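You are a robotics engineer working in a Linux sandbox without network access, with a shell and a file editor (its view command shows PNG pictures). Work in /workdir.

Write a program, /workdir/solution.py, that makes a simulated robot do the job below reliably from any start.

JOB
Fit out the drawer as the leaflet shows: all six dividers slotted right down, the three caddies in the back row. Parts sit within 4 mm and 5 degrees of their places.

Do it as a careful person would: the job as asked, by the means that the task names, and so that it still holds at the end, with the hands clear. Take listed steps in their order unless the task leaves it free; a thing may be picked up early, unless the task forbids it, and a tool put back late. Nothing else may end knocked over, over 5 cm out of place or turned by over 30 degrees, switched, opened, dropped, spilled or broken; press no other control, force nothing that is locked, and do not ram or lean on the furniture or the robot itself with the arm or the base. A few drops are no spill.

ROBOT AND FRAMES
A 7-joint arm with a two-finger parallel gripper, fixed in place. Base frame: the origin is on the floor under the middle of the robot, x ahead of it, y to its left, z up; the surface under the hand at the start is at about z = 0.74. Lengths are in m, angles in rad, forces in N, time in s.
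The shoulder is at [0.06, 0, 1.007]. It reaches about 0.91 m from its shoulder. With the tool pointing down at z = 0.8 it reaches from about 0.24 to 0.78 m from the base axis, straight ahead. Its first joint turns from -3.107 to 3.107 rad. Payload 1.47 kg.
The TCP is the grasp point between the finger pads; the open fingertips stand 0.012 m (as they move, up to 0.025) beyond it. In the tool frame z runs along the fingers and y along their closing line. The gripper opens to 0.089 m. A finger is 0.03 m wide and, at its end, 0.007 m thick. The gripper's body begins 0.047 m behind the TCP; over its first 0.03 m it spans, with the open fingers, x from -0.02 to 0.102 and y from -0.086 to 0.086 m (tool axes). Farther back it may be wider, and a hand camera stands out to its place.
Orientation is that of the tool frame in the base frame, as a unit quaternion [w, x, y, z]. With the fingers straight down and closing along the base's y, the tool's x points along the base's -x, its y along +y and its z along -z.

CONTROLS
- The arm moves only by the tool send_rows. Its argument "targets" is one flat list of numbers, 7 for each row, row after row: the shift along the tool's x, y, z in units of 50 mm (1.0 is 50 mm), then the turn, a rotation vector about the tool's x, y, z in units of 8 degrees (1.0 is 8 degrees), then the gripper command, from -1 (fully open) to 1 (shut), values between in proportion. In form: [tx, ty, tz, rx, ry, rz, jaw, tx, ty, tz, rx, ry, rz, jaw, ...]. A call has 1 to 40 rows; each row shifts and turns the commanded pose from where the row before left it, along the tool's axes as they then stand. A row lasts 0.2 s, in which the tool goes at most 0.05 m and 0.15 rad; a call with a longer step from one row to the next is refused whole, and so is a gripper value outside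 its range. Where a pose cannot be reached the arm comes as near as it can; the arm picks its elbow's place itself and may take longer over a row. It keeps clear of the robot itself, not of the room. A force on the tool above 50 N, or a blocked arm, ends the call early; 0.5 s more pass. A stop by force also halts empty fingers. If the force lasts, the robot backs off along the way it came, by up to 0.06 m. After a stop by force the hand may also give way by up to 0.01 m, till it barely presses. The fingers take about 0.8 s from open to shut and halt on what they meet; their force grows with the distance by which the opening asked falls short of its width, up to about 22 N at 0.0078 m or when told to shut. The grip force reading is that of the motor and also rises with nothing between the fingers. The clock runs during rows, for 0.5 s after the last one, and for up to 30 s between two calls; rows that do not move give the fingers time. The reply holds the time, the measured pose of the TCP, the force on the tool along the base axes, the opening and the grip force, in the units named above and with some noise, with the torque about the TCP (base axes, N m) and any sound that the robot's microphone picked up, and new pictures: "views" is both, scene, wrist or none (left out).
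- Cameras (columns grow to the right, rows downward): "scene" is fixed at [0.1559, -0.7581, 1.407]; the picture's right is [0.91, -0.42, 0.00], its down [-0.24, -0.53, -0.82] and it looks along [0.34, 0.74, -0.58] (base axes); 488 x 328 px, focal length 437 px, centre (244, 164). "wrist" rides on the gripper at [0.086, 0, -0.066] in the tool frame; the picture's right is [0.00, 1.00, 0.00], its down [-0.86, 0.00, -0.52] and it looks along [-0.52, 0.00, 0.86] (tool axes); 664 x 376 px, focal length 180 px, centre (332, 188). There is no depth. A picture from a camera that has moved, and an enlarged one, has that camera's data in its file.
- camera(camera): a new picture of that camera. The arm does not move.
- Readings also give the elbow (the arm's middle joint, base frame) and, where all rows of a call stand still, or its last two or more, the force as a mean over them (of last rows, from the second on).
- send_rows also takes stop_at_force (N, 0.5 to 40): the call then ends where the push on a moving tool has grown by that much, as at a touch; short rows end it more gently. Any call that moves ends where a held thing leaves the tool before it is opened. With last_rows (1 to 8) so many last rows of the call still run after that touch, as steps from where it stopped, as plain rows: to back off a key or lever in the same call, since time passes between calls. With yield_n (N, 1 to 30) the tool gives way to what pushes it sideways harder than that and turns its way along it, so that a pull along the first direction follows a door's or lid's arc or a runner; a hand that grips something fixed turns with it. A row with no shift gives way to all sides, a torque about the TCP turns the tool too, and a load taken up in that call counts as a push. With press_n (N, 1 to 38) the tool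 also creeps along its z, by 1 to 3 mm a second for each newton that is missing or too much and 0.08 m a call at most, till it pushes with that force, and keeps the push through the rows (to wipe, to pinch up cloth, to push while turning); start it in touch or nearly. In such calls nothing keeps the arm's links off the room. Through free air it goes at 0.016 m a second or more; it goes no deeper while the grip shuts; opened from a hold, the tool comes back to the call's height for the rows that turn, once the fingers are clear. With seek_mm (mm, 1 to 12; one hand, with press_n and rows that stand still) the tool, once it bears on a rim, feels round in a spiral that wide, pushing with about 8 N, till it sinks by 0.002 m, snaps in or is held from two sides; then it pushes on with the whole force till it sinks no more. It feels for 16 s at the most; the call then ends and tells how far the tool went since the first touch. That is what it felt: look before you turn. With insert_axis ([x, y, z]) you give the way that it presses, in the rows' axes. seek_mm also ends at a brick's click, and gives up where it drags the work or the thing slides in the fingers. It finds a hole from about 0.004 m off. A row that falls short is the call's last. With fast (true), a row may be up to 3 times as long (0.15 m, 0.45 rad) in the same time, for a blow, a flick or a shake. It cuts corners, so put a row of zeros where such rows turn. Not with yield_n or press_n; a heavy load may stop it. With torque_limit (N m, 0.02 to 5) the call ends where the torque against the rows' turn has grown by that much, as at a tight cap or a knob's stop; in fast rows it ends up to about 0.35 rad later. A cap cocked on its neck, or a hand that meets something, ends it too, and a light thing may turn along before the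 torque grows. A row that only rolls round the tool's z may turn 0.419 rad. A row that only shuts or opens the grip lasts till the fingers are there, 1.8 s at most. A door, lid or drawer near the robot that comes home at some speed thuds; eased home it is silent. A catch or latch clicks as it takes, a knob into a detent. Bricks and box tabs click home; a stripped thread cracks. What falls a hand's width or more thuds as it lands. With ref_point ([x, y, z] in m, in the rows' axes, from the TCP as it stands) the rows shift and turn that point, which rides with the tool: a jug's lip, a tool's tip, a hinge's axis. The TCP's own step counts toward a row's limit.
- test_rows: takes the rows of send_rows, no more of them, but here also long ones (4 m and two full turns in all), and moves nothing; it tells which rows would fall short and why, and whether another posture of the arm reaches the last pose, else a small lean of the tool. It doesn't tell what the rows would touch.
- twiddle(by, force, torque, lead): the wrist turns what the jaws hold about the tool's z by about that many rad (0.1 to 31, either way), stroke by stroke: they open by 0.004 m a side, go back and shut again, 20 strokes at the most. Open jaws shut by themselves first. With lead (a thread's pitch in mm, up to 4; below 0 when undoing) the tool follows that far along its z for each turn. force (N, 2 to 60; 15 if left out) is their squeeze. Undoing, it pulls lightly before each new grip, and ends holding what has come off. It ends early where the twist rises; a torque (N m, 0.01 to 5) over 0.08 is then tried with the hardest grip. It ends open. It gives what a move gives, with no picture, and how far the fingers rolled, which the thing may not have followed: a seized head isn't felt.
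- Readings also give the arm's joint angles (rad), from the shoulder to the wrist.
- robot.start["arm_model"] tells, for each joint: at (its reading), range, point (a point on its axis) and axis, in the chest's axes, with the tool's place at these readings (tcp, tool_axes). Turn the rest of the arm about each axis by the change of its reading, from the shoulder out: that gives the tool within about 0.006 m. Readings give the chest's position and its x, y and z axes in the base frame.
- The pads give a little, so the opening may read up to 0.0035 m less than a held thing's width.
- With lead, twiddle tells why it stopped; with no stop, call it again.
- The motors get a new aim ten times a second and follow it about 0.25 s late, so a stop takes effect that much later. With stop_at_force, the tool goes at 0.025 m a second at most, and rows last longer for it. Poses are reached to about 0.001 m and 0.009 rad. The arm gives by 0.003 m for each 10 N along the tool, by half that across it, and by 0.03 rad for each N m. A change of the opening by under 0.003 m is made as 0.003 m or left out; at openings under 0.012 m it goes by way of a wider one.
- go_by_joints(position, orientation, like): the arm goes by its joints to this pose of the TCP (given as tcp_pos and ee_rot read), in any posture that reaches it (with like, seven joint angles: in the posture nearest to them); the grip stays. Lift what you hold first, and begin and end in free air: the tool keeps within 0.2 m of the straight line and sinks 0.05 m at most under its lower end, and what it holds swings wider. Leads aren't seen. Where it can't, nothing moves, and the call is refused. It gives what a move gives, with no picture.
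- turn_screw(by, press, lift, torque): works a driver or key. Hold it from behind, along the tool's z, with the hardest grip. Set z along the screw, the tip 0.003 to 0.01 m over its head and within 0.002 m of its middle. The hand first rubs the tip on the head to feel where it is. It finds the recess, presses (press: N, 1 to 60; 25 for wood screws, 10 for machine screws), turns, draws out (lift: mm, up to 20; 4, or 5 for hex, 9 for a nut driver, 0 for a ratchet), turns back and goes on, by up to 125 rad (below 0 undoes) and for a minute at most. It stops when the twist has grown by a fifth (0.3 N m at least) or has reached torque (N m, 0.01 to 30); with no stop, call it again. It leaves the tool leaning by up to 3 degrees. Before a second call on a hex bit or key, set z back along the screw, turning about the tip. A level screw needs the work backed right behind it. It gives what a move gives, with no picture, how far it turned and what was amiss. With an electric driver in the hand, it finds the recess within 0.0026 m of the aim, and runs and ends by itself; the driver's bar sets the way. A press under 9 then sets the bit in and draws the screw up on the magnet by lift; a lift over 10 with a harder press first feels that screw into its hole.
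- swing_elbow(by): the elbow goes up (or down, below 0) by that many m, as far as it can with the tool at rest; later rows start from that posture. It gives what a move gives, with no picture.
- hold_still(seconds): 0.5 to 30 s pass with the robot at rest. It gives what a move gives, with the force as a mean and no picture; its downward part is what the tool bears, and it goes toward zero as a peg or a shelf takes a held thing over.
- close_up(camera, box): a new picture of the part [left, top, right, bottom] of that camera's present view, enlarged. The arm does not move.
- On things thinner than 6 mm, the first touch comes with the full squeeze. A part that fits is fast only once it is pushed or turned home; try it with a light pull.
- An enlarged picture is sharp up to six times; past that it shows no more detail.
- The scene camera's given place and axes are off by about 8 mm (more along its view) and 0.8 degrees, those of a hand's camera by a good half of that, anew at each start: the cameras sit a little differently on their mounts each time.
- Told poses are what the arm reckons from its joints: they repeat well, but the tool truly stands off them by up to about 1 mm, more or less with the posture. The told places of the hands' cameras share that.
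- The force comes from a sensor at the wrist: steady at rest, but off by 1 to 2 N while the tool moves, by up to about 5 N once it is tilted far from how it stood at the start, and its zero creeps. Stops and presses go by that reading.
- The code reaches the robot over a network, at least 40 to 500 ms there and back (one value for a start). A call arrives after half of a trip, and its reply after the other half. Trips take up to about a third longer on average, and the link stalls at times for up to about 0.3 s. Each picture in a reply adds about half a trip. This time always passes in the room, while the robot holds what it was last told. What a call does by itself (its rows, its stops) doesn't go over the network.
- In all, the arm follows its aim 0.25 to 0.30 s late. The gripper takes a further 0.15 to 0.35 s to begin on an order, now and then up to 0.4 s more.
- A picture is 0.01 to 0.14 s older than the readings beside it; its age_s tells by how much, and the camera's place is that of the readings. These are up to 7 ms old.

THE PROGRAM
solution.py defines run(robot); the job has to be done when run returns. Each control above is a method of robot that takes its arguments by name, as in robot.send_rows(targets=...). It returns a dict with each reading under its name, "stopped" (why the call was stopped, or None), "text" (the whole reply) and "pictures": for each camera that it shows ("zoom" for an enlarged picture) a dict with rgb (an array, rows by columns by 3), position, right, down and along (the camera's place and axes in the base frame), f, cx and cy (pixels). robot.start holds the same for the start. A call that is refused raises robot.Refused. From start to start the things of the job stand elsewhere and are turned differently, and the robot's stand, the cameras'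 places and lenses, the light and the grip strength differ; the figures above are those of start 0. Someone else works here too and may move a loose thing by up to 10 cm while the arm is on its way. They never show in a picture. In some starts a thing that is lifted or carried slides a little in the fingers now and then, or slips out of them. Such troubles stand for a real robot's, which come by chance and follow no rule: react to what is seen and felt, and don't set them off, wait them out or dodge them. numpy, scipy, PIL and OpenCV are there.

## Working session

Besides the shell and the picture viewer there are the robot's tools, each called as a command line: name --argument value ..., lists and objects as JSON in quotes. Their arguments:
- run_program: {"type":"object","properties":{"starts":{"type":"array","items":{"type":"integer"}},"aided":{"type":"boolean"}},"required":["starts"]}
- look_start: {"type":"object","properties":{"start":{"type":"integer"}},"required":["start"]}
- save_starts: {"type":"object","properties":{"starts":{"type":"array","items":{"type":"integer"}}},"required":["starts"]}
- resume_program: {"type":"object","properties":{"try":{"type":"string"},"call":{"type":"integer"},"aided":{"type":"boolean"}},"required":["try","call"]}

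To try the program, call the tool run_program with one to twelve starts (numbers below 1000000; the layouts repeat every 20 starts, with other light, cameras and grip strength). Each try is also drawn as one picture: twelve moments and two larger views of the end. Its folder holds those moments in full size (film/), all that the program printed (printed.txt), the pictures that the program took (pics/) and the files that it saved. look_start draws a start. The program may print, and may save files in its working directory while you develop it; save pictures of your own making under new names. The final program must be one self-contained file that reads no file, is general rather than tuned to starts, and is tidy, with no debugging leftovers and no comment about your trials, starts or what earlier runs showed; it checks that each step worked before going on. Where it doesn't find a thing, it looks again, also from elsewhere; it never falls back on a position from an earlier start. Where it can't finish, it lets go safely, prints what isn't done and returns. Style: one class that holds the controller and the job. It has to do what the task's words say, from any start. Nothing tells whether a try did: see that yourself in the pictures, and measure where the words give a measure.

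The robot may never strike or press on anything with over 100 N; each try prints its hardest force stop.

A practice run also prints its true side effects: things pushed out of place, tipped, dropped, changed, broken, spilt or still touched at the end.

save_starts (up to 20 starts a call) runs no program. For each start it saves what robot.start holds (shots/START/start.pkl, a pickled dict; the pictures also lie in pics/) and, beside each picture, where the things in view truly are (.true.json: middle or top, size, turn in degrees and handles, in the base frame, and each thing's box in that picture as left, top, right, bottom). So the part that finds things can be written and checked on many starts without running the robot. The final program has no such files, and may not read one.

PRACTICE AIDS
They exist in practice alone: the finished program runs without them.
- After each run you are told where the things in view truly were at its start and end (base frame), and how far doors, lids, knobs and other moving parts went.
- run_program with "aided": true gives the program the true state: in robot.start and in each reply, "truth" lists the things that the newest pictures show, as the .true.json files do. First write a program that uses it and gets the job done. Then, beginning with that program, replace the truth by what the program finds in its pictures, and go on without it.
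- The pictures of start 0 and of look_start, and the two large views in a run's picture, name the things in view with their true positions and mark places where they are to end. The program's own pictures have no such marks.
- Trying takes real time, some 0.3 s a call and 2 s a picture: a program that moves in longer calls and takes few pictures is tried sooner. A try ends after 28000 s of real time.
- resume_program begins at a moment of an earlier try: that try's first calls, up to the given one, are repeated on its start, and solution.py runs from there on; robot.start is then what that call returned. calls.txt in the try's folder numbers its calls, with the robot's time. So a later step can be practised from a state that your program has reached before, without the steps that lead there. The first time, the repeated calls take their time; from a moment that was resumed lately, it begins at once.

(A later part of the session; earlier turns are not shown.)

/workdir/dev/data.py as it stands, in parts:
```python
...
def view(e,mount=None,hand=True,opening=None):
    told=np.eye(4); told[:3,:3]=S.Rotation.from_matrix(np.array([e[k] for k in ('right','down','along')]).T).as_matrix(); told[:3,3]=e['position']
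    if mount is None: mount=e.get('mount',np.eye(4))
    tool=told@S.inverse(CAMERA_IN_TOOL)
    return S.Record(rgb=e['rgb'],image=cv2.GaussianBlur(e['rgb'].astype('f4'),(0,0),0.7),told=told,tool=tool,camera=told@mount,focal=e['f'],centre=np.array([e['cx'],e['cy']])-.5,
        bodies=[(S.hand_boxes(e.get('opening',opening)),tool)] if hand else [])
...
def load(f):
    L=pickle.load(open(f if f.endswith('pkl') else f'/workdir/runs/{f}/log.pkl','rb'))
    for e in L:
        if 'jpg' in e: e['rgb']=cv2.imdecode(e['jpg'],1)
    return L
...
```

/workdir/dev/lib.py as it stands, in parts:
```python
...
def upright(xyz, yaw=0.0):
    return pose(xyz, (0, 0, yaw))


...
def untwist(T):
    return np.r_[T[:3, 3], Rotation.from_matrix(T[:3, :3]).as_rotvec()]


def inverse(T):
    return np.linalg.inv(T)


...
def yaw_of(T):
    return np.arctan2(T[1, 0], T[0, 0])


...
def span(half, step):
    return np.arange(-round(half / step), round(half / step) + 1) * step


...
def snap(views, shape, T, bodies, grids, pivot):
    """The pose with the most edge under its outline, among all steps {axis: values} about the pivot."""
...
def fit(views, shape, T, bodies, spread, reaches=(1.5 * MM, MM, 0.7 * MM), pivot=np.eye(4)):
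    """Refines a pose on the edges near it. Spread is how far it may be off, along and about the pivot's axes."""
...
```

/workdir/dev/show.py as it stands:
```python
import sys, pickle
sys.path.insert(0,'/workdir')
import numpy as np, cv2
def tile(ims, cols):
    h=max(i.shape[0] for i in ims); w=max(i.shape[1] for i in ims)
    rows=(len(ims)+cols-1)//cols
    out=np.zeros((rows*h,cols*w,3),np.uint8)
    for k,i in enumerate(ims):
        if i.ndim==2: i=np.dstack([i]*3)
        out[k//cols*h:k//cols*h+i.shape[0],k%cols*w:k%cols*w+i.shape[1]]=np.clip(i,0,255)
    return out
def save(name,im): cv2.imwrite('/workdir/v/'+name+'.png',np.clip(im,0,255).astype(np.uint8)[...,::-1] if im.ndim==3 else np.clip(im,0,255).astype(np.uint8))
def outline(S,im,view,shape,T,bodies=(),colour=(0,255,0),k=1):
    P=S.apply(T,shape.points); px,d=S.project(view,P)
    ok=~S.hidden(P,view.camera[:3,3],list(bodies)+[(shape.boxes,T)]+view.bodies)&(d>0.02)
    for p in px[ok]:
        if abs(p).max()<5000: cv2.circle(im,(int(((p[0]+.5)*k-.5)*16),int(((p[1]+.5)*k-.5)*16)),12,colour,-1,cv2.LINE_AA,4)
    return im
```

```bash
cd /workdir; grep -n -v "grip \|drawer \[" runs/026_start24/trace.txt | cut -c1-170 | sed -n 62,150p
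```

```text
92:  plan short divider 9 [ 0.   0.  44.5] lean 0
98:    above    A [ 1.75 -1.01 63.31] B [ 1.7  -0.74 66.4 ] F [ 0.49 -0.78 -0.  ] T [0.11 0.08 0.  ]
99:   stop 197 358.9 MAIN/do_step/insert/move stopped in row 9: the force on the tool changed by as much a []
100:    pushed   A [-0.29  0.13 56.73] B [-0.34  0.22 59.99] F [ 1.06 -0.78 -0.3 ] T [ 0.08 -0.04  0.01]
101:    entered  A [ 0.03  0.23 50.35] B [ 0.03 -0.31 50.34] F [ 0.28 -0.28 -0.4 ] T [0.06 0.04 0.  ]
103:   stop 200 369.4 MAIN/do_step/insert/move stopped in row 11: the force on the tool changed by as much  []
104:    down     A [0.15 0.55 1.26] B [0.15 0.02 1.44] F [0.07 0.49 0.7 ] T [ 0.04 -0.03 -0.03]
105:  inspect [ 0.52 -0.36  2.46 -2.25 -7.04 -1.1 ] 0.99 145 at [-57.64 -92.18   8.46] tilt 0
106:  home? [0.53 0.41 2.81]
107:  plan short divider 17 [ 0.   0.  44.5] lean 0
113:    above    A [ 2.41 -0.02 63.  ] B [ 2.35 -0.12 66.32] F [-0.22 -0.63 -0.3 ] T [ 0.09 -0.04 -0.  ]
114:   stop 223 399.1 MAIN/do_step/insert/move stopped in row 5: the force on the tool changed by as much a []
115:    pushed   A [ 2.31 -0.01 57.27] B [ 2.26 -0.11 60.23] F [ 1.13 -0.57 -0.3 ] T [ 0.13 -0.   -0.01]
116:    entered  A [ 3.16 -0.42 49.41] B [ 3.16 -0.52 49.52] F [-0.92 -0.07  0.  ] T [ 0.06 -0.05 -0.03]
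118:   stop 226 409.6 MAIN/do_step/insert/move stopped in row 11: the force on the tool changed by as much  []
119:    down     A [ 3.   -0.1   2.43] B [ 3.   -0.2   2.72] F [-0.07  0.07  0.7 ] T [ 0.13 -0.07 -0.02]
120:    down     A [ 2.75 -0.04  2.1 ] B [ 2.74 -0.31  2.46] F [ 2.37  5.13 11.91] T [ 0.15 -0.27 -0.12]
121:  inspect [ 0.15 -0.79  2.13 -1.97 -6.43  0.53] 0.98 142 at [-57.21 -92.55   8.13] tilt 0
122:  home? [0.21 0.82 2.44]
123:  inspect [ 0.56 -0.25 -0.4  -5.94 -5.9  -3.12] 0.86 348 at [ 103.   -284.23   -0.27] tilt 0
124:  home? [ 83.91 448.31   6.71]
125:  plan caddy 5 [ 0.  0. 73.] lean 0
126:   stop 244 438.3 MAIN/do_step/pick_up/travel/move stopped in row 3: the held thing left the tool; the commande []
127:! trouble 438.3 caddy stopped in row 3: the held thing left the tool; the commanded pose is now the me
129:  search ['0.79 306 0.90', '0.79 306 0.90', '0.79 304 0.89', '0.79 306 0.89', '0.79 304 0.89']
130:  inspect [ 0.08  0.27 -1.09 -3.01 -2.9  -1.9 ] 0.94 384 at [ 101.62 -280.87   -0.73] tilt 0
131:  home? [ 80.11 441.4    7.07]
132:  plan caddy 4 [ 0.  0. 73.] lean 0
138:    above    A [ 0.12 -0.57 63.04] B [ 0.12 -0.7  63.05] F [-0.07 -0.07 -0.6 ] T [-0.01  0.01 -0.01]
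139:    pushed   A [ 0.47 -0.08 55.94] B [ 0.47 -0.21 55.95] F [ 0.07  0.07 -0.6 ] T [-0.03  0.03 -0.01]
140:    entered  A [-0.04 -0.3  50.64] B [-0.04 -0.43 50.65] F [ 0.28 -0.14 -0.5 ] T [ 0.01  0.06 -0.01]
142:    down     A [ 0.23  0.7  -0.68] B [ 0.23  0.47 -0.63] F [-1.48 -0.63  4.  ] T [ 0.03  0.06 -0.03]
143:  inspect [ 1.46  1.09 -0.68  0.4  -0.33  1.04] 0.97 328 at [90.96 95.09  5.32] tilt 0
144:  home? [1.5  1.12 0.71]
145:  inspect [-0.38  0.56  0.1  -1.98  0.36 -1.68] 0.88 359 at [ -11.74 -283.72    0.42] tilt 0
146:  home? [171.46 353.9    5.84]
147:  plan caddy 4 [ 0.  0. 73.] lean 0
153:    above    A [-0.4   0.26 62.61] B [-0.4   0.25 62.65] F [ 0.35  0.21 -1.  ] T [-0.04  0.06 -0.01]
154:    pushed   A [-0.26  0.59 55.86] B [-0.26  0.58 55.8 ] F [-0.07 -0.35 -0.9 ] T [ 0.05  0.01 -0.02]
155:    entered  A [-0.48  0.52 50.46] B [-0.48  0.51 50.4 ] F [ 0.21 -0.21 -0.8 ] T [ 0.03  0.06 -0.01]
157:    down     A [ 0.55  0.91 -0.32] B [ 0.55  0.9  -0.23] F [0.5  0.64 2.3 ] T [ 0.05  0.04 -0.02]
158:  inspect [ 1.75  1.15  0.56  3.98 -3.81  3.34] 0.92 321 at [91.25  1.15  6.56] tilt 0
159:  home? [1.9  1.24 0.84]
160:  inspect [-0.1   1.74  2.1   2.19 -3.83  1.7 ] 0.95 388 at [-126.29 -283.73    2.2 ] tilt 0
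161:  home? [286.08 259.97   3.96]
162:  plan caddy 3 [ 0.  0. 73.] lean 0
163:   stop 320 567.5 MAIN/do_step/pick_up/travel/move stopped in row 3: the held thing left the tool; the commande []
164:! trouble 567.5 caddy stopped in row 3: the held thing left the tool; the commanded pose is now the me
166:  search ['0.80 317 0.87', '0.80 319 0.88', '0.81 327 0.88', '0.81 327 0.88', '0.80 325 0.87']
167:  inspect [-0.73  0.64 -0.2  -1.51 -2.76  0.77] 0.98 398 at [-118.46 -276.16    2.34] tilt 0
168:  home? [273.83 245.89   3.81]
169:  plan caddy 4 [ 0.  0. 73.] lean 0
175:    above    A [ 0.01 -0.28 62.87] B [ 0.01 -0.23 62.96] F [-0.21 -0.07 -0.7 ] T [ 0.02 -0.01 -0.01]
176:   stop 347 622.8 MAIN/do_step/insert/move stopped in row 19: the force on the tool changed by as much  []
177:    pushed   A [ 0.68 -0.72 58.83] B [ 0.68 -0.68 59.  ] F [-0.85  0.01  2.1 ] T [ 0.2  -0.02 -0.05]
178:    failed   A [ 0.68 -0.72 58.83] B [ 0.68 -0.68 59.  ] F [-0.85  0.01  2.1 ] T [ 0.2  -0.02 -0.05]
179:! entry failed caddy 622.8 59
185:    above    A [-1.05  0.   62.54] B [-1.05  0.02 62.49] F [ 0.07 -0.35 -1.1 ] T [ 0.06  0.04 -0.02]
186:    pushed   A [-0.5  -0.1  58.49] B [-0.5  -0.08 58.75] F [-0.14 -0.42  3.8 ] T [ 0.19 -0.06 -0.01]
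187:   stop 358 636.7 MAIN/do_step/insert/move stopped in row 10: the force on the tool changed by as much  []
188:    failed   A [-0.38 -0.02 58.8 ] B [-0.38 -0.   58.84] F [-0.64 -0.77  1.8 ] T [ 0.16 -0.02 -0.  ]
189:! entry failed caddy 636.7 59
192:! trouble 639.2 caddy the caddy slid in the fingers
193:   stop 364 644.6 MAIN/do_step/put_down/move stopped in row 10: the force on the tool changed by as much  []
194:    set down [ 1.04 -0.46  9.19] 0.0059 [0.4, -0.5, 0.7]
195:  inspect [ 2.7  -0.68  3.14 -0.46 -8.78  5.87] 0.97 400 at [ 2.7  46.32 65.22] tilt 1
196:  home? [ 87.51 140.5   59.48]
197:  plan caddy 0 [ 0.  0. 73.] lean 0
203:    above    A [ 0.91  0.01 62.87] B [ 0.91  0.12 62.99] F [ 0.21 -0.07 -1.  ] T [ 0.01  0.06 -0.02]
204:    pushed   A [ 0.64 -0.22 58.71] B [ 0.64  0.03 58.96] F [-1.62 -0.48  4.7 ] T [ 0.23 -0.01  0.03]
205:    entered  A [ 1.68 -0.2  57.77] B [ 1.68 -0.44 58.1 ] F [-2.61 -1.46  9.91] T [ 0.49 -0.02  0.03]
207:! trouble 675.4 caddy the caddy slid in the fingers
208:   stop 390 681.4 MAIN/do_step/put_down/move stopped in row 12: the force on the tool changed by as much  []
209:    set down [ 1.37 -0.14 -0.26] 0.0059 [0.3, -0.1, -0.2]
210:  inspect [ 1.64 -0.49 -0.54  0.17  0.4   5.2 ] 0.96 395 at [ 4.08 46.42 64.69] tilt 1
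211:  home? [ 86.27 140.73  58.94]
212:  plan caddy 0 [ 0.  0. 73.] lean 0
218:    above    A [-0.93 -0.85 62.61] B [-0.93 -0.75 62.47] F [-0.36 -0.07 -0.8 ] T [ 0.01 -0.02 -0.02]
219:    pushed   A [ 0.39 -1.52 57.9 ] B [ 0.39 -1.87 57.97] F [-1.14 -2.54  2.9 ] T [ 0.08 -0.04 -0.04]
220:   stop 413 714.0 MAIN/do_step/insert/move stopped in row 11: the force on the tool changed by as much  []
221:    failed   A [ 0.96 -2.03 57.25] B [ 0.96 -2.38 57.22] F [-0.51 -2.05  1.8 ] T [ 0.08 -0.06 -0.06]
222:! entry failed caddy 714.0 57
228:    above    A [-1.82  0.92 62.55] B [-1.82  1.2  62.54] F [-0.22 -0.49 -0.9 ] T [ 0.06 -0.01 -0.03]
229:    pushed   A [-0.98  0.09 58.66] B [-0.98 -0.02 58.81] F [-1.34 -0.63  4.6 ] T [0.24 0.01 0.03]
230:   stop 424 728.3 MAIN/do_step/insert/move stopped in row 11: the force on the tool changed by as much  []
231:    failed   A [-0.32  0.34 58.35] B [-0.32  0.27 58.73] F [-0.36 -0.78  0.8 ] T [ 0.18  0.01 -0.01]
232:! entry failed caddy 728.3 59
238:    above    A [ 0.83  0.1  63.7 ] B [ 0.83  0.03 63.57] F [ 0.14 -0.43 -1.1 ] T [ 0.06  0.04 -0.03]
239:    pushed   A [ 1.26  0.3  58.79] B [ 1.26  0.23 58.88] F [-0.7   0.01  3.2 ] T [ 0.15 -0.04 -0.  ]
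```

```bash
cd /workdir; head -12 runs/026_start24/trace.txt | cut -c1-150; grep -n "grip \|plan\|home" runs/026_start24/trace.txt | cut -c1-100 | sed -n 50,125p; python - <<'E'
import pickle,numpy as np
L=pickle.load(open('runs/026_start24/log.pkl','rb'))
for t in L[3]['truth'][:4]: print(t)
print(L[-1]['drawer'])
E
```

```text
cal 6 0.91 [-0.05  0.04  1.29  4.29  4.66  0.02] [392.22 401.64 747.07   1.29  -1.22 788.69]
found full-width divider [ -11.71  186.67    0.31    1.11    7.21 3140.4 ] 0.91 [-0.28 -0.24]
found long divider [ -11.54  226.98    0.28    0.06   -3.63 3140.87] 0.79 [-0.12 -0.17]
found long divider [ -11.65  266.91    0.24    0.47   -3.04 3140.74] 0.70 [-0.14 -0.19]
found caddy [  -12.12  -283.7      0.54    -2.4     -0.29 -1571.52] 0.86 [-0.26 -0.38]
found caddy [ -128.42  -283.8      0.1     -1.6      0.56 -1570.71] 0.81 [-0.26 -0.37]
found caddy [  103.88  -283.87     0.12    -0.89    -1.72 -1570.13] 0.77 [-0.27 -0.38]
found middle divider [ -12.32 -189.46    0.44    2.55    0.73    0.6 ] 0.76 [-0.25 -0.22]
found short divider [  62.58 -224.61    0.4    -1.01    2.04   -1.85] 0.84 [-0.26 -0.22]
found short divider [ -87.16 -224.52    0.84   -1.21    1.86    2.18] 0.82 [-0.25 -0.23]
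  inspect [ 0.18  0.06 -0.22  2.8  -1.95 -0.46] 0.88 300 at [-11.71 226.92   0.06] tilt 0
  home? [ 11.72 180.09   6.18]
125:  plan caddy 5 [ 0.  0. 73.] lean 0
131:  home? [ 80.11 441.4    7.07]
132:  plan caddy 4 [ 0.  0. 73.] lean 0
133:    grip 0.2 0.92 [ 1.04 -0.29 41.47]
134:    grip 0.3 0.96 [ 1.64 -0.94 41.57]
136:    grip 0.3 0.99 [ 1.29 -0.59 41.27]
141:    grip 0.1 0.84 [ 1.92 -0.38 41.07]
144:  home? [1.5  1.12 0.71]
146:  home? [171.46 353.9    5.84]
147:  plan caddy 4 [ 0.  0. 73.] lean 0
148:    grip 0.5 0.90 [ 1.55 -1.29 41.45]
149:    grip 0.7 0.97 [ 0.38 -0.28 41.26]
151:    grip 0.7 0.99 [ 1.27 -0.69 40.26]
156:    grip 0.2 0.83 [ 1.47 -1.14 41.36]
159:  home? [1.9  1.24 0.84]
161:  home? [286.08 259.97   3.96]
162:  plan caddy 3 [ 0.  0. 73.] lean 0
168:  home? [273.83 245.89   3.81]
169:  plan caddy 4 [ 0.  0. 73.] lean 0
170:    grip 0.1 0.84 [ 2.22 -0.11 38.13]
171:    grip 0.7 0.84 [ 1.3  -2.14 37.14]
173:    grip 0.6 0.77 [ 0.95 -1.58 36.94]
180:    grip 0.6 0.77 [ 1.44 -1.19 37.54]
181:    grip 0.7 0.78 [ 1.85 -2.18 37.22]
183:    grip 0.6 0.75 [ 1.57 -1.76 37.73]
190:    grip 1.1 0.89 [ 1.65 -0.93 37.73]
191:    grip 0.7 0.55 [ 1.77 -1.94 31.54]
196:  home? [ 87.51 140.5   59.48]
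197:  plan caddy 0 [ 0.  0. 73.] lean 0
198:    grip 0.3 0.98 [ 1.43 -1.78 38.41]
199:    grip 0.3 0.96 [-0.06 -3.23 37.63]
201:    grip 0.3 0.97 [ 0.1  -1.22 37.12]
206:    grip 1.1 0.63 [ 0.25 -0.84 37.92]
211:  home? [ 86.27 140.73  58.94]
212:  plan caddy 0 [ 0.  0. 73.] lean 0
213:    grip 0.3 1.00 [ 1.22 -1.25 38.21]
214:    grip 0.3 0.96 [-0.56 -1.87 36.92]
216:    grip 0.3 0.97 [ 0.22 -1.8  37.12]
223:    grip 0.2 0.96 [ 0.76 -1.34 37.51]
224:    grip 0.2 0.95 [-0.02 -1.68 37.12]
226:    grip 0.2 0.96 [ 0.58 -1.1  37.52]
233:    grip 0.2 0.94 [ 1.23 -1.76 38.31]
234:    grip 0.3 0.97 [ 0.82 -1.22 38.91]
236:    grip 0.2 0.97 [ 0.19 -0.86 37.41]
243:    grip 0.3 0.96 [ 0.71 -1.79 37.82]
248:  home? [ 84.84 139.12  58.8 ]
249:  plan caddy 0 [ 0.  0. 73.] lean 0
250:    grip 0.3 0.99 [ 1.3  -1.32 38.79]
251:    grip 0.3 0.97 [ 0.36 -1.09 37.5 ]
253:    grip 0.2 0.96 [-0.17 -2.07 37.7 ]
260:    grip 0.2 0.96 [ 0.16 -1.68 38.3 ]
261:    grip 0.3 0.96 [ 1.2  -1.97 37.39]
263:    grip 0.2 0.96 [ 0.28 -2.18 38.09]
270:    grip 0.2 0.99 [ 1.13 -1.38 38.19]
271:    grip 0.3 0.99 [ 0.49 -1.74 38.79]
273:    grip 0.2 0.95 [-0.07 -1.39 37.9 ]
280:    grip 0.2 0.95 [ 0.79 -1.42 37.7 ]
285:  home? [ 83.84 137.91  58.93]
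286:  plan caddy 0 [ 0.  0. 73.] lean 0
287:    grip 0.3 0.98 [ 1.03 -2.14 37.97]
288:    grip 2.9 0.81 [ 0.98 -2.16 35.96]
290:    grip 2.9 0.84 [ 0.31 -1.78 34.97]
297:    grip 2.6 0.76 [ 0.18 -2.04 34.68]
298:    grip 2.6 0.81 [ 0.4  -1.07 35.17]
300:    grip 2.8 0.79 [ 0.25 -2.06 35.38]
307:    grip 2.8 0.84 [ 0.39 -1.88 35.37]
308:    grip 2.7 0.82 [ 0.77 -2.26 36.18]
310:    grip 2.8 0.77 [-0.14 -1.29 35.38]
317:    grip 2.7 0.82 [ 0.24 -1.91 35.78]
322:  home? [ 82.54 137.37  58.64]
323:  plan caddy 0 [ 0.  0. 73.] lean 0
324:    grip 0.3 0.99 [ 0.74 -1.55 39.28]
325:    grip 0.2 0.97 [ 0.46 -1.89 37.78]
327:    grip 0.2 0.96 [ 0.88 -1.89 37.58]
332:    grip 0.1 0.86 [-0.09 -1.53 37.47]
337:  home? [1.66 1.83 2.89]
{'name': 'long divider', 'centre': [0.196, 0.582, 0.777], 'size': [0.243, 0.006, 0.056], 'yaw': 45.0, 'tilt': 0, 'foot_top_z': [0.749, 0.805]}
{'name': 'long divider', 'centre': [0.224, 0.553, 0.777], 'size': [0.243, 0.006, 0.056], 'yaw': 45.0, 'tilt': 0, 'foot_top_z': [0.749, 0.805]}
{'name': 'full-width divider', 'centre': [0.253, 0.525, 0.777], 'size': [0.283, 0.006, 0.056], 'yaw': 45.0, 'tilt': 0, 'foot_top_z': [0.749, 0.805]}
{'name': 'middle divider', 'centre': [0.519, 0.259, 0.777], 'size': [0.191, 0.006, 0.056], 'yaw': 45.0, 'tilt': 0, 'foot_top_z': [0.749, 0.805]}
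[[ 7.01101784e-01 -7.13060941e-01 -6.18290950e-04  3.88563188e-01]
 [ 7.13059440e-01  7.01101713e-01 -1.61973516e-03  4.04985541e-01]
 [ 1.58845472e-03  6.94721014e-04  9.99998497e-01  7.47073095e-01]
 [ 0.00000000e+00  0.00000000e+00  0.00000000e+00  1.00000000e+00]]
```

```bash
cd /workdir; cat dev/pics.py; cat dev/grip.py; cat dev/t15.py; grep "drawer \[" runs/026_start24/trace.txt | sed -n 14,34p; python - <<'E'
import pickle,numpy as np
L=pickle.load(open('runs/026_start24/log.pkl','rb'))
for i,e in enumerate(L):
    if 320<e['call']<365: print(i,e['call'],e['tag'],e['cam'])
print([t for t in L[3]['truth'] if 'drawer' in t['name']])
E
```

```text
"""pics.py run sel... : tile pictures by index (negative from end) or by call range a:b"""
from data import *
ims=[]
for arg in sys.argv[1:]:
    if not (arg[0].isdigit() and '_' in arg):
        if ':' in arg:
            a,b=map(int,arg.split(':')); es=[e for e in L if a<=e['call']<=b]
        else: es=[L[int(arg)]]
        for e in es:
            im=cv2.imdecode(e['jpg'],1).copy(); cv2.putText(im,'%s c%d %s'%(run[-7:],e['call'],e['tag'][-28:]),(4,14),0,0.45,(255,255,0),1); ims.append(im)
    else:
        run=arg; L=pickle.load(open(f'/workdir/runs/{arg}/log.pkl','rb'))
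save('a',tile(ims,3 if len(ims)!=4 else 2))
from data import *
BY={s.name:s for s in S.SHAPES}
run=sys.argv[1]; L=pickle.load(open(f'/workdir/runs/{run}/log.pkl','rb'))
if len(sys.argv)==2:
    for e in L: print(e['call'],e['time'],e['tag'][13:],e['held'] and e['held'][0][:5], end=' | ') if 'pick_up' in e['tag'] else 0
    sys.exit()
ims=[]
for c in map(int,sys.argv[2:]):
    e=[e for e in L if e['call']>=c and e['held']][0]; e['rgb']=cv2.imdecode(e['jpg'],1); v=view(e); sh=BY[e['held'][0]]
    nxt=[g for g in L if g['call']>=e['call'] and 'check_grip' in g['tag']][0]
    im=cv2.resize(e['rgb'],None,fx=1.5,fy=1.5,interpolation=cv2.INTER_CUBIC)
    outline(S,im,v,sh,v.tool@nxt['held'][1],k=1.5)
    cv2.putText(im,'c%d %s'%(e['call'],e['tag'][-28:]),(4,14),0,0.5,(255,255,0),1); ims.append(im)
save('a',tile(ims,2))
from data import *
import re
BY={s.name:s for s in S.SHAPES}
for run in sorted(glob.glob('/workdir/runs/%s_*'%sys.argv[1])):
    L=pickle.load(open(run+'/log.pkl','rb')); out=[]
    picks=[i for i,e in enumerate(L) if e['tag'].endswith('pick_up')]
    for i,j in zip(picks,picks[1:]+[len(L)]):
        e=L[i]
        if not e['held'][0].startswith(sys.argv[2]) or not L[i+1]['held']: continue
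        d=S.untwist(S.inverse(e['held'][1])@L[i+1]['held'][1])*1000
        n=sum(g['tag'].endswith('insert') for g in L[i:j])//2
        out.append('%5.1f,%4.1f,%4.1f:%d'%(d[0],d[1],d[2],n))
    print(run[-2:],' '.join(out))
    drawer [-0.69 -0.61  1.55  0.53 -0.3   2.81] 0.83 392
    drawer [ 0.27  1.39  0.52 -0.13 -0.18 -2.71] 0.75 220
    drawer [-0.13 -0.86 -0.36  0.01  0.04  0.52] 0.77 511
    drawer [-0.27  0.08 -0.21  0.01  0.06 -0.27] 0.78 410
    drawer [-0.08 -0.02 -0.12  0.17  0.22  0.  ] 0.96 617
    drawer [-0.11 -0.02 -0.13  0.11  0.26  0.05] 0.97 551
    drawer [ 1.26  1.29  1.2  -0.76 -0.03 -1.35] 0.73 315
    drawer [-1.19  2.46  0.43  0.   -0.35  3.36] 0.73 421
    drawer [-0.04  0.89  0.57 -0.   -0.64 -0.47] 0.67 339
    drawer [ 0.44 -1.85  1.07  0.31 -0.15  1.98] 0.71 450
    drawer [-0.53  1.96  0.46 -0.06 -0.64 -1.43] 0.67 324
    drawer [ 0.56 -1.94  1.14  0.29 -0.05  1.02] 0.71 463
    drawer [-0.28  1.36  0.61  0.   -0.69 -0.77] 0.67 347
    drawer [ 0.21 -1.14  1.18  0.27 -0.06  1.53] 0.70 447
    drawer [-0.29  1.17  0.5  -0.01 -0.6  -1.09] 0.68 347
    drawer [ 0.49 -0.91  0.93  0.26 -0.2   0.78] 0.68 439
    drawer [-0.7   2.    0.26 -0.14 -0.69 -1.46] 0.68 338
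    drawer [ 0.73 -2.27  0.94  0.24 -0.06  2.41] 0.69 442
    drawer [-0.51  1.93  0.32 -0.14 -0.69 -2.34] 0.69 335
    drawer [ 0.23 -2.05  0.97  0.18 -0.13  0.91] 0.68 441
    drawer [ 0.05  1.3   0.69  0.06 -0.57  0.45] 0.67 339
118 323 MAIN/do_step/search/views_round/look_at zoom
119 325 MAIN/do_step/search/views_round/look_at zoom
120 327 MAIN/do_step/search/views_round/look_at zoom
121 329 MAIN/do_step/search/inspect/look_at zoom
122 331 MAIN/do_step/search/inspect/look_at zoom
123 336 MAIN/do_step/pick_up zoom
124 339 MAIN/do_step/pick_up/check_grip zoom
125 341 MAIN/do_step/insert/check_grip zoom
126 342 MAIN/do_step/insert wrist
127 344 MAIN/do_step/insert/check_grip zoom
128 345 MAIN/do_step/insert wrist
129 349 MAIN/do_step/insert/check_grip zoom
130 351 MAIN/do_step/insert/check_grip zoom
131 352 MAIN/do_step/insert wrist
132 354 MAIN/do_step/insert/check_grip zoom
133 355 MAIN/do_step/insert wrist
134 360 MAIN/do_step/insert/check_grip zoom
135 362 MAIN/do_step/insert/check_grip zoom
[{'name': 'grooved drawer', 'centre': [0.38, 0.388, 0.788], 'size': [0.3, 0.297, 0.078], 'yaw': -45.0, 'tilt': 0, 'foot_top_z': [0.749, 0.827]}, {'name': 'drawer leaflet', 'centre': [0.706, 0.579, 0.873], 'size': [0.42, 0.193, 0.265], 'yaw': -33.0, 'tilt': 0, 'foot_top_z': [0.74, 1.005]}]
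```

```bash
cd /workdir/dev; cat data.py; cat > t17.py <<'E'
from data import *
BY={s.name:s for s in S.SHAPES}
run=sys.argv[1]; L=pickle.load(open(f'/workdir/runs/{run}/log.pkl','rb'))
ims=[]
for i in map(int,sys.argv[2:]):
    e=L[i]; e['rgb']=cv2.imdecode(e['jpg'],1); v=view(e)
    im=cv2.resize(e['rgb'],None,fx=1.5,fy=1.5,interpolation=cv2.INTER_CUBIC)
    raw=im.copy()
    outline(S,im,v,S.DRAWER,L[i+2]['drawer'],k=1.5)
    ims+= [raw,im]
save('a',tile(ims,2))
E
python t17.py 026_start24 127 128
```

```text
import sys; sys.path.insert(0,'/workdir/dev')
import pickle, json, glob, time, numpy as np, cv2
import lib as S
from show import *
np.set_printoptions(precision=2,suppress=True,linewidth=170)
CAMERA_IN_TOOL = S.pose((0.0863, 0, -0.066)) @ S.pose(turn=(0, -0.5439, 0)) @ S.pose(turn=(0, 0, np.pi / 2))
def view(e,mount=None,hand=True,opening=None):
    told=np.eye(4); told[:3,:3]=S.Rotation.from_matrix(np.array([e[k] for k in ('right','down','along')]).T).as_matrix(); told[:3,3]=e['position']
    if mount is None: mount=e.get('mount',np.eye(4))
    tool=told@S.inverse(CAMERA_IN_TOOL)
    return S.Record(rgb=e['rgb'],image=cv2.GaussianBlur(e['rgb'].astype('f4'),(0,0),0.7),told=told,tool=tool,camera=told@mount,focal=e['f'],centre=np.array([e['cx'],e['cy']])-.5,
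        bodies=[(S.hand_boxes(e.get('opening',opening)),tool)] if hand else [])
def true_drawer(truth):
    T={t['name']:t for t in truth}
    if 'grooved drawer' in T:
        f=T['grooved drawer']; return S.upright((*f['centre'][:2],0.749),f['yaw']*S.DEG+np.pi/2)@S.pose((0.0175,0,0))
    f=T['full-width divider']; return S.upright((*f['centre'][:2],0.749),f['yaw']*S.DEG)@S.pose((0.012,-0.187,0))
def load(f):
    L=pickle.load(open(f if f.endswith('pkl') else f'/workdir/runs/{f}/log.pkl','rb'))
    for e in L:
        if 'jpg' in e: e['rgb']=cv2.imdecode(e['jpg'],1)
    return L
SH={'long divider':S.LONG,'full-width divider':S.FULL,'middle divider':S.MIDDLE,'short divider':S.SHORT,'oak caddy':S.CADDY}
def true_parts(truth):
    return [(SH[t['name']],S.upright((*t['centre'][:2],0.749),t['yaw']*S.DEG+(t['name']=='oak caddy')*np.pi/2)) for t in truth if t['name'] in SH]
```

View /workdir/v/a.png

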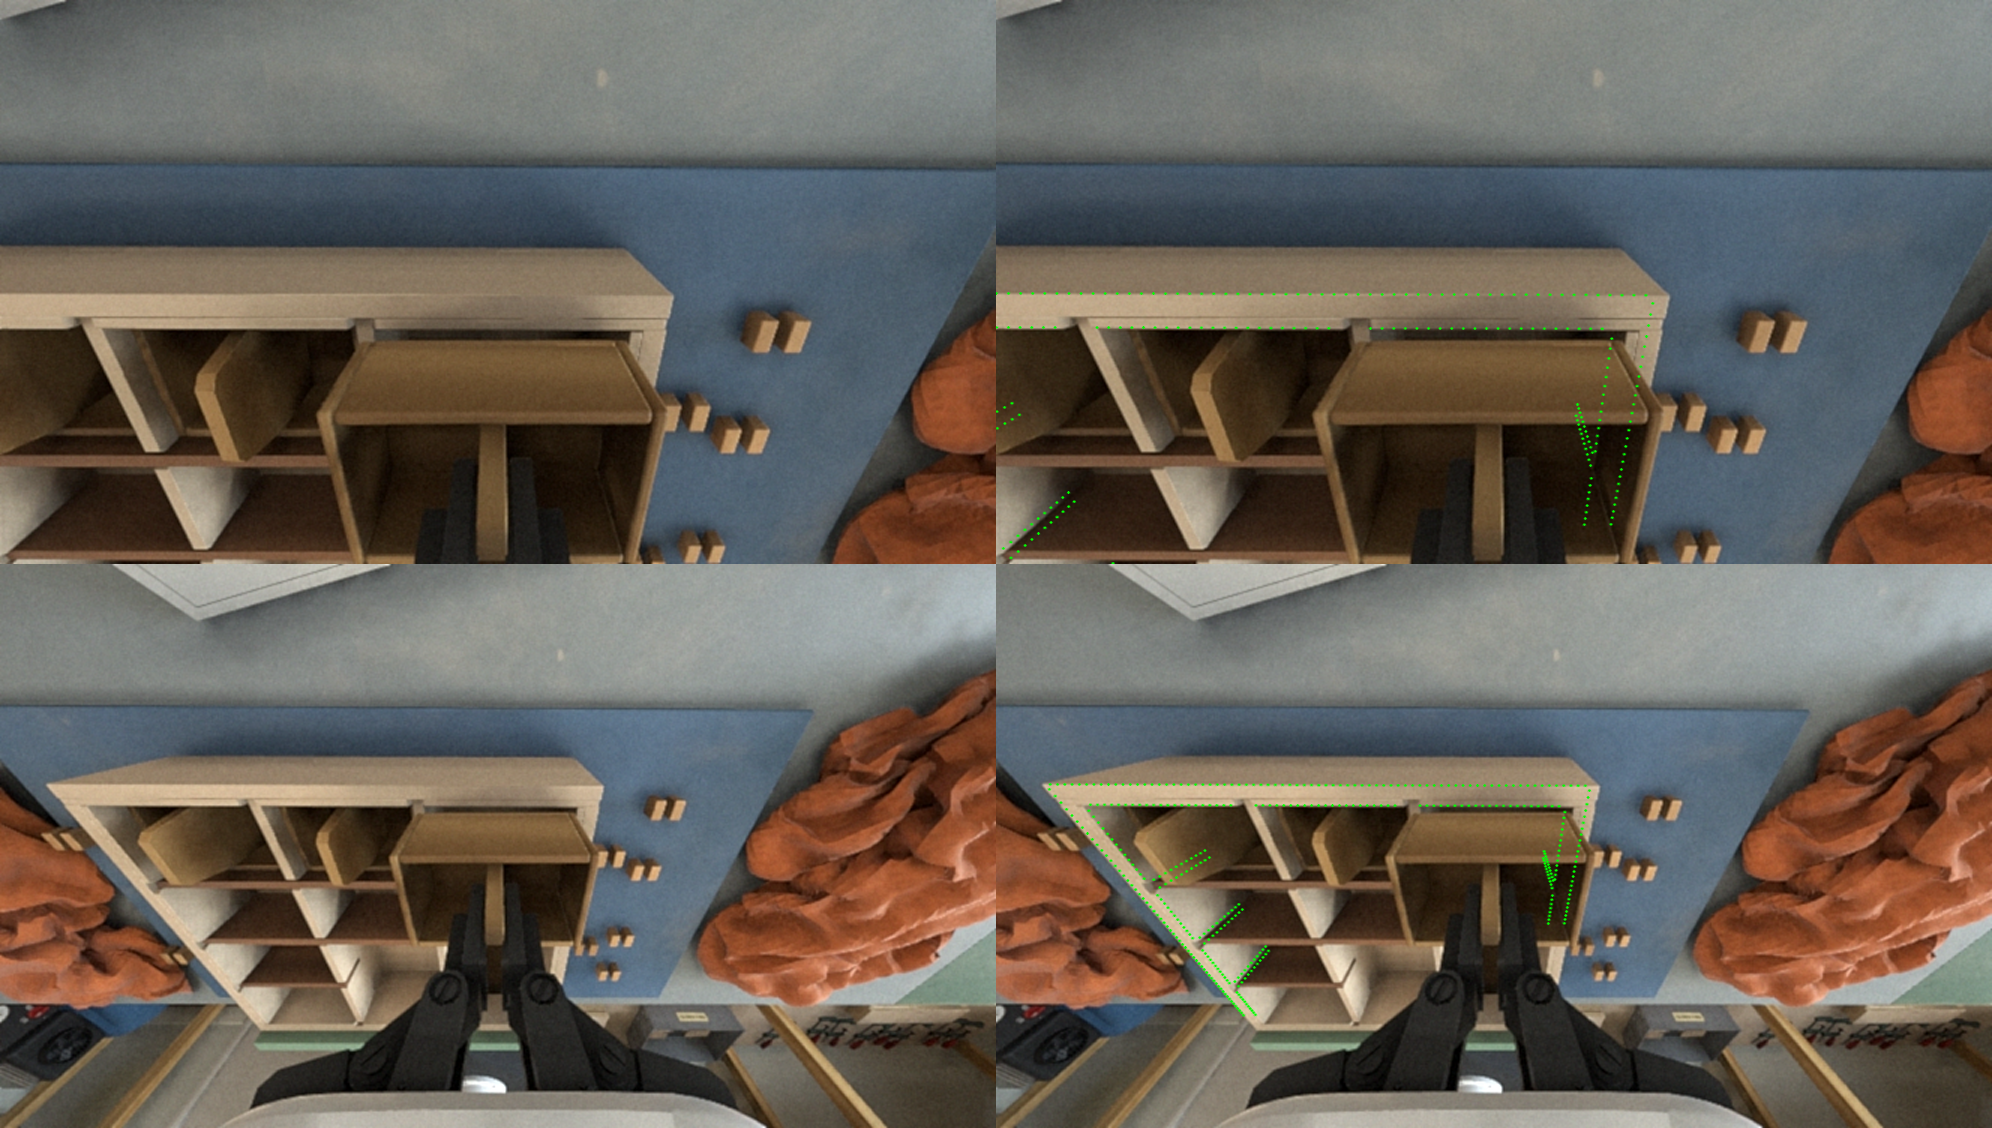

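```bash
cd /workdir/dev; cat > t18.py <<'E'
from data import *
BY={s.name:s for s in S.SHAPES}
MM=S.MM
def level(D,T):
    o=S.inverse(D)@T; return D@S.upright((*o[:2,3],0),S.yaw_of(o))
def fd(views,D,bodies,spread=S.SLIDING):
    g=S.snap(views,S.DRAWER,D,bodies,{0:S.span(0.005,MM),1:S.span(0.005,MM)},np.eye(4))
    return S.fit(views,S.DRAWER,g,bodies,spread)
TIGHT=(0.01,0.01,1e-6,1e-6,1e-6,0.05)
for run in sys.argv[1:]:
    L=load(run); print(run)
    for i,e in enumerate(L):
        if e['tag'].endswith('insert') and e['held']:
            views=[view(e),view(L[i-1])]
            held=(BY[e['held'][0]].boxes,e['tool']@e['held'][1])
            hp=e['tool']@e['held'][1]
            parts=[(BY[n].boxes,p) for n,p in e['parts'] if p is not None and abs((S.inverse(e['drawer'])@p)[1,3])<0.12]
            D=e['drawer']
            a=fd(views,D,parts); b=fd(views,D,parts+[held]); c=fd(views,D,parts+[held],TIGHT)
            f=lambda r:'%5.1f %5.1f %5.1f %5.1f s%.2f'%(*(S.untwist(S.inverse(D)@r.pose)*1000)[[0,1,2,5]],r.support)
            if min(a.support,b.support,c.support)<0.85 or np.abs(a.pose-c.pose)[:2,3].max()>0.0004: print(i,e['held'][0][:5],f(a),'|',f(b),'|',f(c))
E
python t18.py 026_start24 023_start20 023_start28
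```

```text
026_start24
28 long    0.3   0.3   0.6   1.1 s0.89 |   0.3   0.3   0.6   1.1 s0.94 |   0.4   0.0   0.0   0.9 s0.83
39 full-   0.3  -1.9  -0.2  -1.1 s0.83 |   0.3  -1.9  -0.2  -1.0 s0.85 |   0.3  -2.0  -0.0  -1.2 s0.84
41 full-  -0.2  -0.5   0.1   0.4 s0.78 |  -0.2  -0.5   0.1   0.3 s0.81 |  -0.2  -0.8   0.0  -0.7 s0.79
50 middl   1.0   3.6   0.2   0.7 s0.78 |   1.0   3.6   0.2   0.7 s0.80 |   1.0   3.7   0.0   0.5 s0.79
52 middl  -0.5  -0.5   0.1  -0.5 s0.79 |  -0.5  -0.5   0.1  -0.5 s0.82 |  -0.6  -0.5   0.0  -0.6 s0.81
61 short   0.4   0.2  -0.2   0.3 s0.83 |   0.4   0.2  -0.2   0.4 s0.87 |   0.4   0.1  -0.0   0.3 s0.87
63 short  -0.1   0.1  -0.2  -0.4 s0.80 |  -0.1   0.1  -0.2  -0.4 s0.84 |   0.0   0.1  -0.0  -0.5 s0.78
72 short  -0.1  -1.2   1.9   0.7 s0.87 |  -0.1  -1.2   1.9   0.7 s0.91 |  -1.0  -2.8   0.0   1.6 s0.69
74 short  -0.2  -0.6   1.6   1.9 s0.84 |  -0.2  -0.6   1.6   1.9 s0.88 |  -1.1  -2.2   0.0   2.0 s0.64
81 short   0.3   0.7   1.7  -2.0 s0.88 |   0.3   0.7   1.7  -1.9 s0.91 |  -0.5  -0.7   0.0  -1.3 s0.69
83 short  -0.7  -0.6   1.5   2.9 s0.86 |  -0.7  -0.6   1.5   2.9 s0.86 |  -1.6  -2.2   0.0   2.8 s0.65
98 caddy  -0.1  -0.9  -0.4   0.5 s0.77 |  -0.1  -0.9  -0.4   0.5 s0.97 |  -0.0  -0.5  -0.0   0.5 s0.95
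100 caddy  -0.3   0.1  -0.2  -0.3 s0.78 |  -0.3   0.1  -0.2  -0.3 s0.96 |  -0.2   0.2  -0.0  -0.4 s0.95
126 caddy  -1.2   2.5   0.4   3.4 s0.73 |  -1.1   2.2   0.6   3.3 s0.89 |  -1.4   3.0   0.0   3.4 s0.86
128 caddy  -0.0   0.9   0.6  -0.5 s0.67 |  -0.0   0.9   0.6  -0.4 s0.79 |  -0.3   2.0   0.0  -0.7 s0.78
131 caddy   0.4  -1.9   1.1   2.0 s0.71 |   0.4  -1.9   1.1   2.0 s0.89 |   0.1  -0.4   0.0   2.1 s0.81
133 caddy  -0.5   2.0   0.5  -1.4 s0.67 |  -0.4   1.4   0.8  -1.4 s0.80 |  -0.8   2.9   0.0  -1.8 s0.74
141 caddy   0.5  -1.8   1.0   0.7 s0.70 |   0.5  -1.7   1.0   0.7 s0.88 |   0.2  -0.3   0.0   1.0 s0.84
143 caddy  -0.4   1.9   0.5  -1.5 s0.66 |  -0.3   1.7   0.6  -1.4 s0.82 |  -0.5   2.8   0.0  -1.8 s0.81
150 caddy   0.2  -0.8   0.9   1.2 s0.67 |   0.2  -0.7   0.9   1.2 s0.85 |  -0.1   0.5   0.0   1.2 s0.80
152 caddy  -0.3   1.6   0.4  -1.7 s0.67 |  -0.3   1.6   0.4  -1.6 s0.81 |  -0.5   2.3   0.0  -1.7 s0.80
155 caddy   0.4  -0.5   0.7   0.5 s0.69 |   0.5  -0.7   0.8   0.5 s0.86 |   0.2   0.4   0.0   0.6 s0.83
157 caddy  -0.9   3.0  -0.1  -1.9 s0.71 |  -0.9   3.0  -0.1  -2.0 s0.88 |  -0.8   2.8  -0.0  -2.0 s0.86
160 caddy   0.7  -1.8   0.6   2.2 s0.68 |   0.7  -2.1   0.8   2.1 s0.87 |   0.5  -1.0   0.0   2.4 s0.84
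162 caddy  -0.5   2.1   0.4  -2.9 s0.70 |  -0.7   3.2  -0.1  -2.9 s0.85 |  -0.7   2.9  -0.0  -3.0 s0.83
169 caddy   0.2  -1.7   0.7   0.6 s0.68 |   0.2  -1.9   0.9   0.5 s0.87 |  -0.0  -0.7   0.0   0.6 s0.83
171 caddy   0.0   1.5   0.7  -0.1 s0.67 |   0.0   1.6   0.6  -0.1 s0.83 |  -0.2   2.9  -0.0  -0.2 s0.81
174 caddy  -0.1  -0.5   0.6   0.0 s0.67 |  -0.0  -0.7   0.8  -0.0 s0.86 |  -0.2   0.4   0.0   0.1 s0.82
176 caddy  -0.5   1.9   0.5  -1.7 s0.69 |  -0.7   3.0  -0.0  -1.7 s0.82 |  -0.7   2.9  -0.0  -1.8 s0.81
179 caddy   0.5  -1.5   0.8   0.5 s0.68 |   0.5  -1.5   0.8   0.4 s0.86 |   0.2  -0.4   0.0   0.4 s0.82
181 caddy  -0.4   1.7   0.4  -1.3 s0.67 |  -0.6   2.8  -0.2  -1.5 s0.80 |  -0.6   2.4   0.0  -1.4 s0.79
188 caddy   0.5  -1.2   0.7   1.5 s0.68 |   0.6  -1.7   1.0   1.2 s0.88 |   0.3  -0.3   0.0   1.7 s0.83
190 caddy  -0.5   2.1   0.1  -2.7 s0.68 |  -0.5   2.6  -0.2  -2.8 s0.80 |  -0.5   2.2   0.0  -2.8 s0.80
193 caddy   0.4  -1.4   0.8   0.5 s0.69 |   0.5  -1.6   0.9   0.6 s0.87 |   0.2  -0.3   0.0   0.4 s0.83
195 caddy  -0.7   2.3   0.4  -0.9 s0.74 |  -0.6   1.8   0.6  -1.0 s0.87 |  -0.8   3.0   0.0  -1.2 s0.91
198 caddy   0.3  -1.6   0.6   0.8 s0.67 |   0.4  -2.0   0.9   0.7 s0.86 |   0.2  -0.7   0.0   0.8 s0.83
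200 caddy  -0.5   2.3   0.2  -0.6 s0.67 |  -0.4   1.8   0.4  -0.6 s0.81 |  -0.6   2.6   0.0  -0.8 s0.80
207 caddy   0.7  -2.1   0.9   0.6 s0.69 |   0.7  -2.2   1.0   0.5 s0.88 |   0.4  -0.9   0.0   0.7 s0.85
209 caddy  -0.4   1.1   0.7  -2.1 s0.69 |  -0.4   1.3   0.7  -2.1 s0.81 |  -0.7   2.5   0.0  -2.3 s0.75
216 caddy   0.5  -1.3   1.2   1.9 s0.75 |   0.4  -1.1   1.1   2.0 s0.89 |   0.1   0.4   0.0   2.4 s0.83
218 caddy  -0.4   1.4   0.7  -0.9 s0.70 |  -0.3   0.9   1.0  -0.7 s0.83 |  -0.7   2.7   0.0  -1.2 s0.79
221 caddy   0.5  -1.3   1.0   0.7 s0.73 |   0.5  -1.4   1.1   0.7 s0.90 |   0.2   0.1   0.0   0.8 s0.82
223 caddy  -0.4   1.5   0.8  -0.8 s0.70 |  -0.4   1.6   0.7  -0.8 s0.82 |  -0.6   2.9   0.0  -1.4 s0.78
226 caddy   0.3  -1.3   0.9   1.3 s0.73 |   0.3  -1.4   1.0   1.2 s0.88 |   0.0  -0.1   0.0   1.5 s0.81
228 caddy  -0.6   1.5   0.6  -1.0 s0.69 |  -0.4   0.9   0.9  -0.9 s0.80 |  -0.8   2.5   0.0  -1.2 s0.77
235 caddy   0.7  -1.4   1.1   0.9 s0.73 |   0.7  -1.5   1.2   0.8 s0.89 |   0.4   0.1   0.0   1.1 s0.81
237 caddy  -0.5   1.2   0.7  -0.1 s0.71 |  -0.4   0.5   1.1  -0.0 s0.86 |  -0.7   2.5   0.0  -0.9 s0.88
240 caddy   0.4  -1.4   1.0  -0.2 s0.73 |   0.4  -1.6   1.1  -0.3 s0.89 |   0.1  -0.0   0.0  -0.1 s0.81
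242 caddy  -0.3   1.3   0.6   0.1 s0.73 |  -0.1   0.2   1.2   0.1 s0.88 |  -0.6   2.3   0.0  -0.3 s0.82
245 caddy   0.1  -1.3   0.9   0.1 s0.69 |   0.2  -1.5   1.1  -0.0 s0.87 |  -0.2   0.0   0.0   0.2 s0.80
247 caddy  -0.3   1.5   0.7  -0.1 s0.70 |  -0.1   0.9   1.0  -0.1 s0.84 |  -0.5   2.7   0.0  -0.5 s0.80
023_start20
28 long   -0.1   0.1   0.1  -0.4 s0.84 |  -0.1   0.1   0.1  -0.4 s0.96 |  -0.0   0.1   0.0  -0.4 s0.98
39 full-   0.2   0.1  -0.1  -0.1 s0.82 |   0.2   0.1  -0.1  -0.1 s0.86 |   0.2   0.1  -0.0   0.1 s0.86
41 full-   0.1  -0.1  -0.2   0.6 s0.76 |   0.0  -0.1  -0.2   0.6 s0.81 |  -0.0  -0.2  -0.0   1.7 s0.87
50 middl   0.1   1.1  -0.2  -0.2 s0.81 |   0.1   1.1  -0.2  -0.2 s0.84 |   0.1   1.1  -0.0  -0.4 s0.84
52 middl  -0.2  -0.2  -0.2   0.1 s0.80 |  -0.2  -0.2  -0.2   0.1 s0.86 |  -0.2  -0.2  -0.0  -0.1 s0.85
63 short   0.4   0.1  -0.1  -0.4 s0.79 |   0.4   0.1  -0.1  -0.4 s0.83 |   0.4   0.1  -0.0  -0.3 s0.83
74 short   0.1   0.1   0.0  -0.2 s0.81 |   0.1   0.1   0.0  -0.2 s0.86 |   0.1   0.1   0.0  -0.2 s0.85
83 caddy   0.1  -0.3  -0.1   0.3 s0.74 |   0.1  -0.3  -0.1   0.3 s0.99 |   0.1  -0.3  -0.0   0.3 s0.98
85 caddy  -0.1   0.1  -0.2   0.1 s0.74 |  -0.1   0.1  -0.2   0.1 s0.96 |  -0.1   0.3  -0.0  -0.0 s0.96
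105 caddy  -0.1   0.4   0.1   0.8 s0.76 |  -0.1   0.4   0.1   0.8 s0.97 |  -0.1   0.5   0.0   0.7 s0.98
107 caddy   0.2   0.1   0.2  -0.0 s0.78 |   0.2   0.1   0.2  -0.0 s0.94 |   0.2   0.3   0.0   0.1 s0.93
110 caddy   0.2  -0.0  -0.0  -0.5 s0.75 |   0.2  -0.0  -0.0  -0.5 s0.97 |   0.2  -0.0  -0.0  -0.4 s0.97
112 caddy  -0.3  -0.2  -0.2   0.2 s0.77 |  -0.3  -0.2  -0.2   0.2 s0.94 |  -0.2  -0.4  -0.0   0.4 s0.92
115 caddy   0.0   0.1   0.1   0.1 s0.75 |   0.0   0.0   0.1   0.1 s0.95 |   0.0   0.1   0.0   0.1 s0.96
117 caddy   0.1  -0.1   0.2   0.2 s0.77 |   0.1  -0.1   0.2   0.2 s0.94 |   0.1   0.1   0.0   0.2 s0.95
124 caddy   0.0   0.4   0.1  -0.3 s0.75 |   0.0   0.4   0.2  -0.3 s0.98 |  -0.0   0.5   0.0  -0.4 s0.99
126 caddy   0.0  -0.4  -0.2   0.4 s0.77 |   0.0  -0.4  -0.2   0.4 s0.96 |   0.1  -0.5  -0.0   0.5 s0.95
023_start28
28 long    0.4  -0.4   0.6   0.6 s0.93 |   0.3  -0.4   0.6   0.7 s0.96 |   0.5  -0.8   0.0   0.3 s0.83
30 long    0.0  -0.3   0.7   0.0 s0.94 |   0.0  -0.3   0.6   0.0 s0.98 |   0.1  -0.9   0.0  -0.6 s0.78
39 full-  -0.1  -0.4   0.2  -0.3 s0.87 |  -0.1  -0.4   0.2  -0.3 s0.89 |  -0.1  -0.6   0.0  -1.4 s0.85
41 full-   0.2  -0.0   0.3  -0.3 s0.86 |   0.2  -0.0   0.3  -0.3 s0.89 |   0.2  -0.0   0.0  -2.2 s0.80
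50 middl   0.6   1.4   0.6   1.2 s0.83 |   0.6   1.4   0.6   1.2 s0.86 |   0.2   1.4   0.0   0.9 s0.60
52 middl  -0.2  -0.5   0.4  -0.4 s0.81 |  -0.2  -0.5   0.4  -0.4 s0.84 |  -0.4  -0.5   0.0  -0.9 s0.66
61 short   0.0  -0.2   0.7  -0.2 s0.90 |   0.0  -0.2   0.7  -0.1 s0.94 |  -0.2   0.4   0.0   0.2 s0.67
63 short  -0.2  -0.1   0.5   0.4 s0.81 |  -0.2  -0.1   0.5   0.4 s0.85 |  -0.6  -0.0   0.0  -0.3 s0.68
72 short  -0.5  -0.1   0.9  -0.3 s0.93 |  -0.5  -0.1   0.9  -0.3 s0.96 |  -0.9  -0.8   0.0   0.5 s0.72
74 short  -0.1  -0.1   0.9  -0.2 s0.88 |  -0.1  -0.1   0.9  -0.2 s0.92 |  -0.6  -0.7   0.0   1.2 s0.70
83 caddy   0.4   0.0   0.4   0.2 s0.70 |   0.4   0.0   0.4   0.2 s0.95 |   0.2  -0.4   0.0   0.3 s0.92
85 caddy  -0.2   0.3   0.4   0.6 s0.74 |  -0.2   0.3   0.4   0.6 s0.95 |  -0.4  -0.3   0.0   0.6 s0.91
96 caddy  -0.3  -0.1   0.6   0.3 s0.98 |  -0.3  -0.1   0.6   0.3 s0.98 |  -0.6  -0.6   0.0   0.3 s0.78
105 caddy   0.1  -0.1   0.3  -0.4 s0.76 |   0.1  -0.1   0.3  -0.4 s0.97 |  -0.1   0.2   0.0  -0.4 s0.95
107 caddy  -0.1  -0.0   0.5   0.4 s0.79 |  -0.1  -0.0   0.5   0.4 s0.96 |  -0.5   0.6   0.0   0.6 s0.93
110 caddy   0.1  -0.2   0.2  -0.4 s0.76 |   0.1  -0.2   0.2  -0.4 s0.97 |  -0.1   0.0   0.0  -0.4 s0.97
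112 caddy  -0.1   0.1   0.2   0.4 s0.78 |  -0.1   0.1   0.2   0.5 s0.96 |  -0.3   0.4   0.0   0.5 s0.96
115 caddy   0.2  -0.1   0.2  -0.1 s0.78 |   0.2  -0.1   0.3  -0.1 s0.97 |   0.0   0.1   0.0  -0.1 s0.97
117 caddy  -0.1   0.1   0.3  -0.3 s0.79 |  -0.2   0.1   0.3  -0.3 s0.96 |  -0.4   0.5   0.0  -0.1 s0.94
124 caddy  -0.1   0.1   0.5  -0.2 s0.74 |  -0.1   0.1   0.5  -0.2 s0.97 |  -0.2   0.6   0.0  -0.2 s0.94
126 caddy   0.1  -0.2   0.2  -0.3 s0.76 |   0.1  -0.1   0.2  -0.3 s0.96 |   0.0   0.0   0.0  -0.3 s0.97
```

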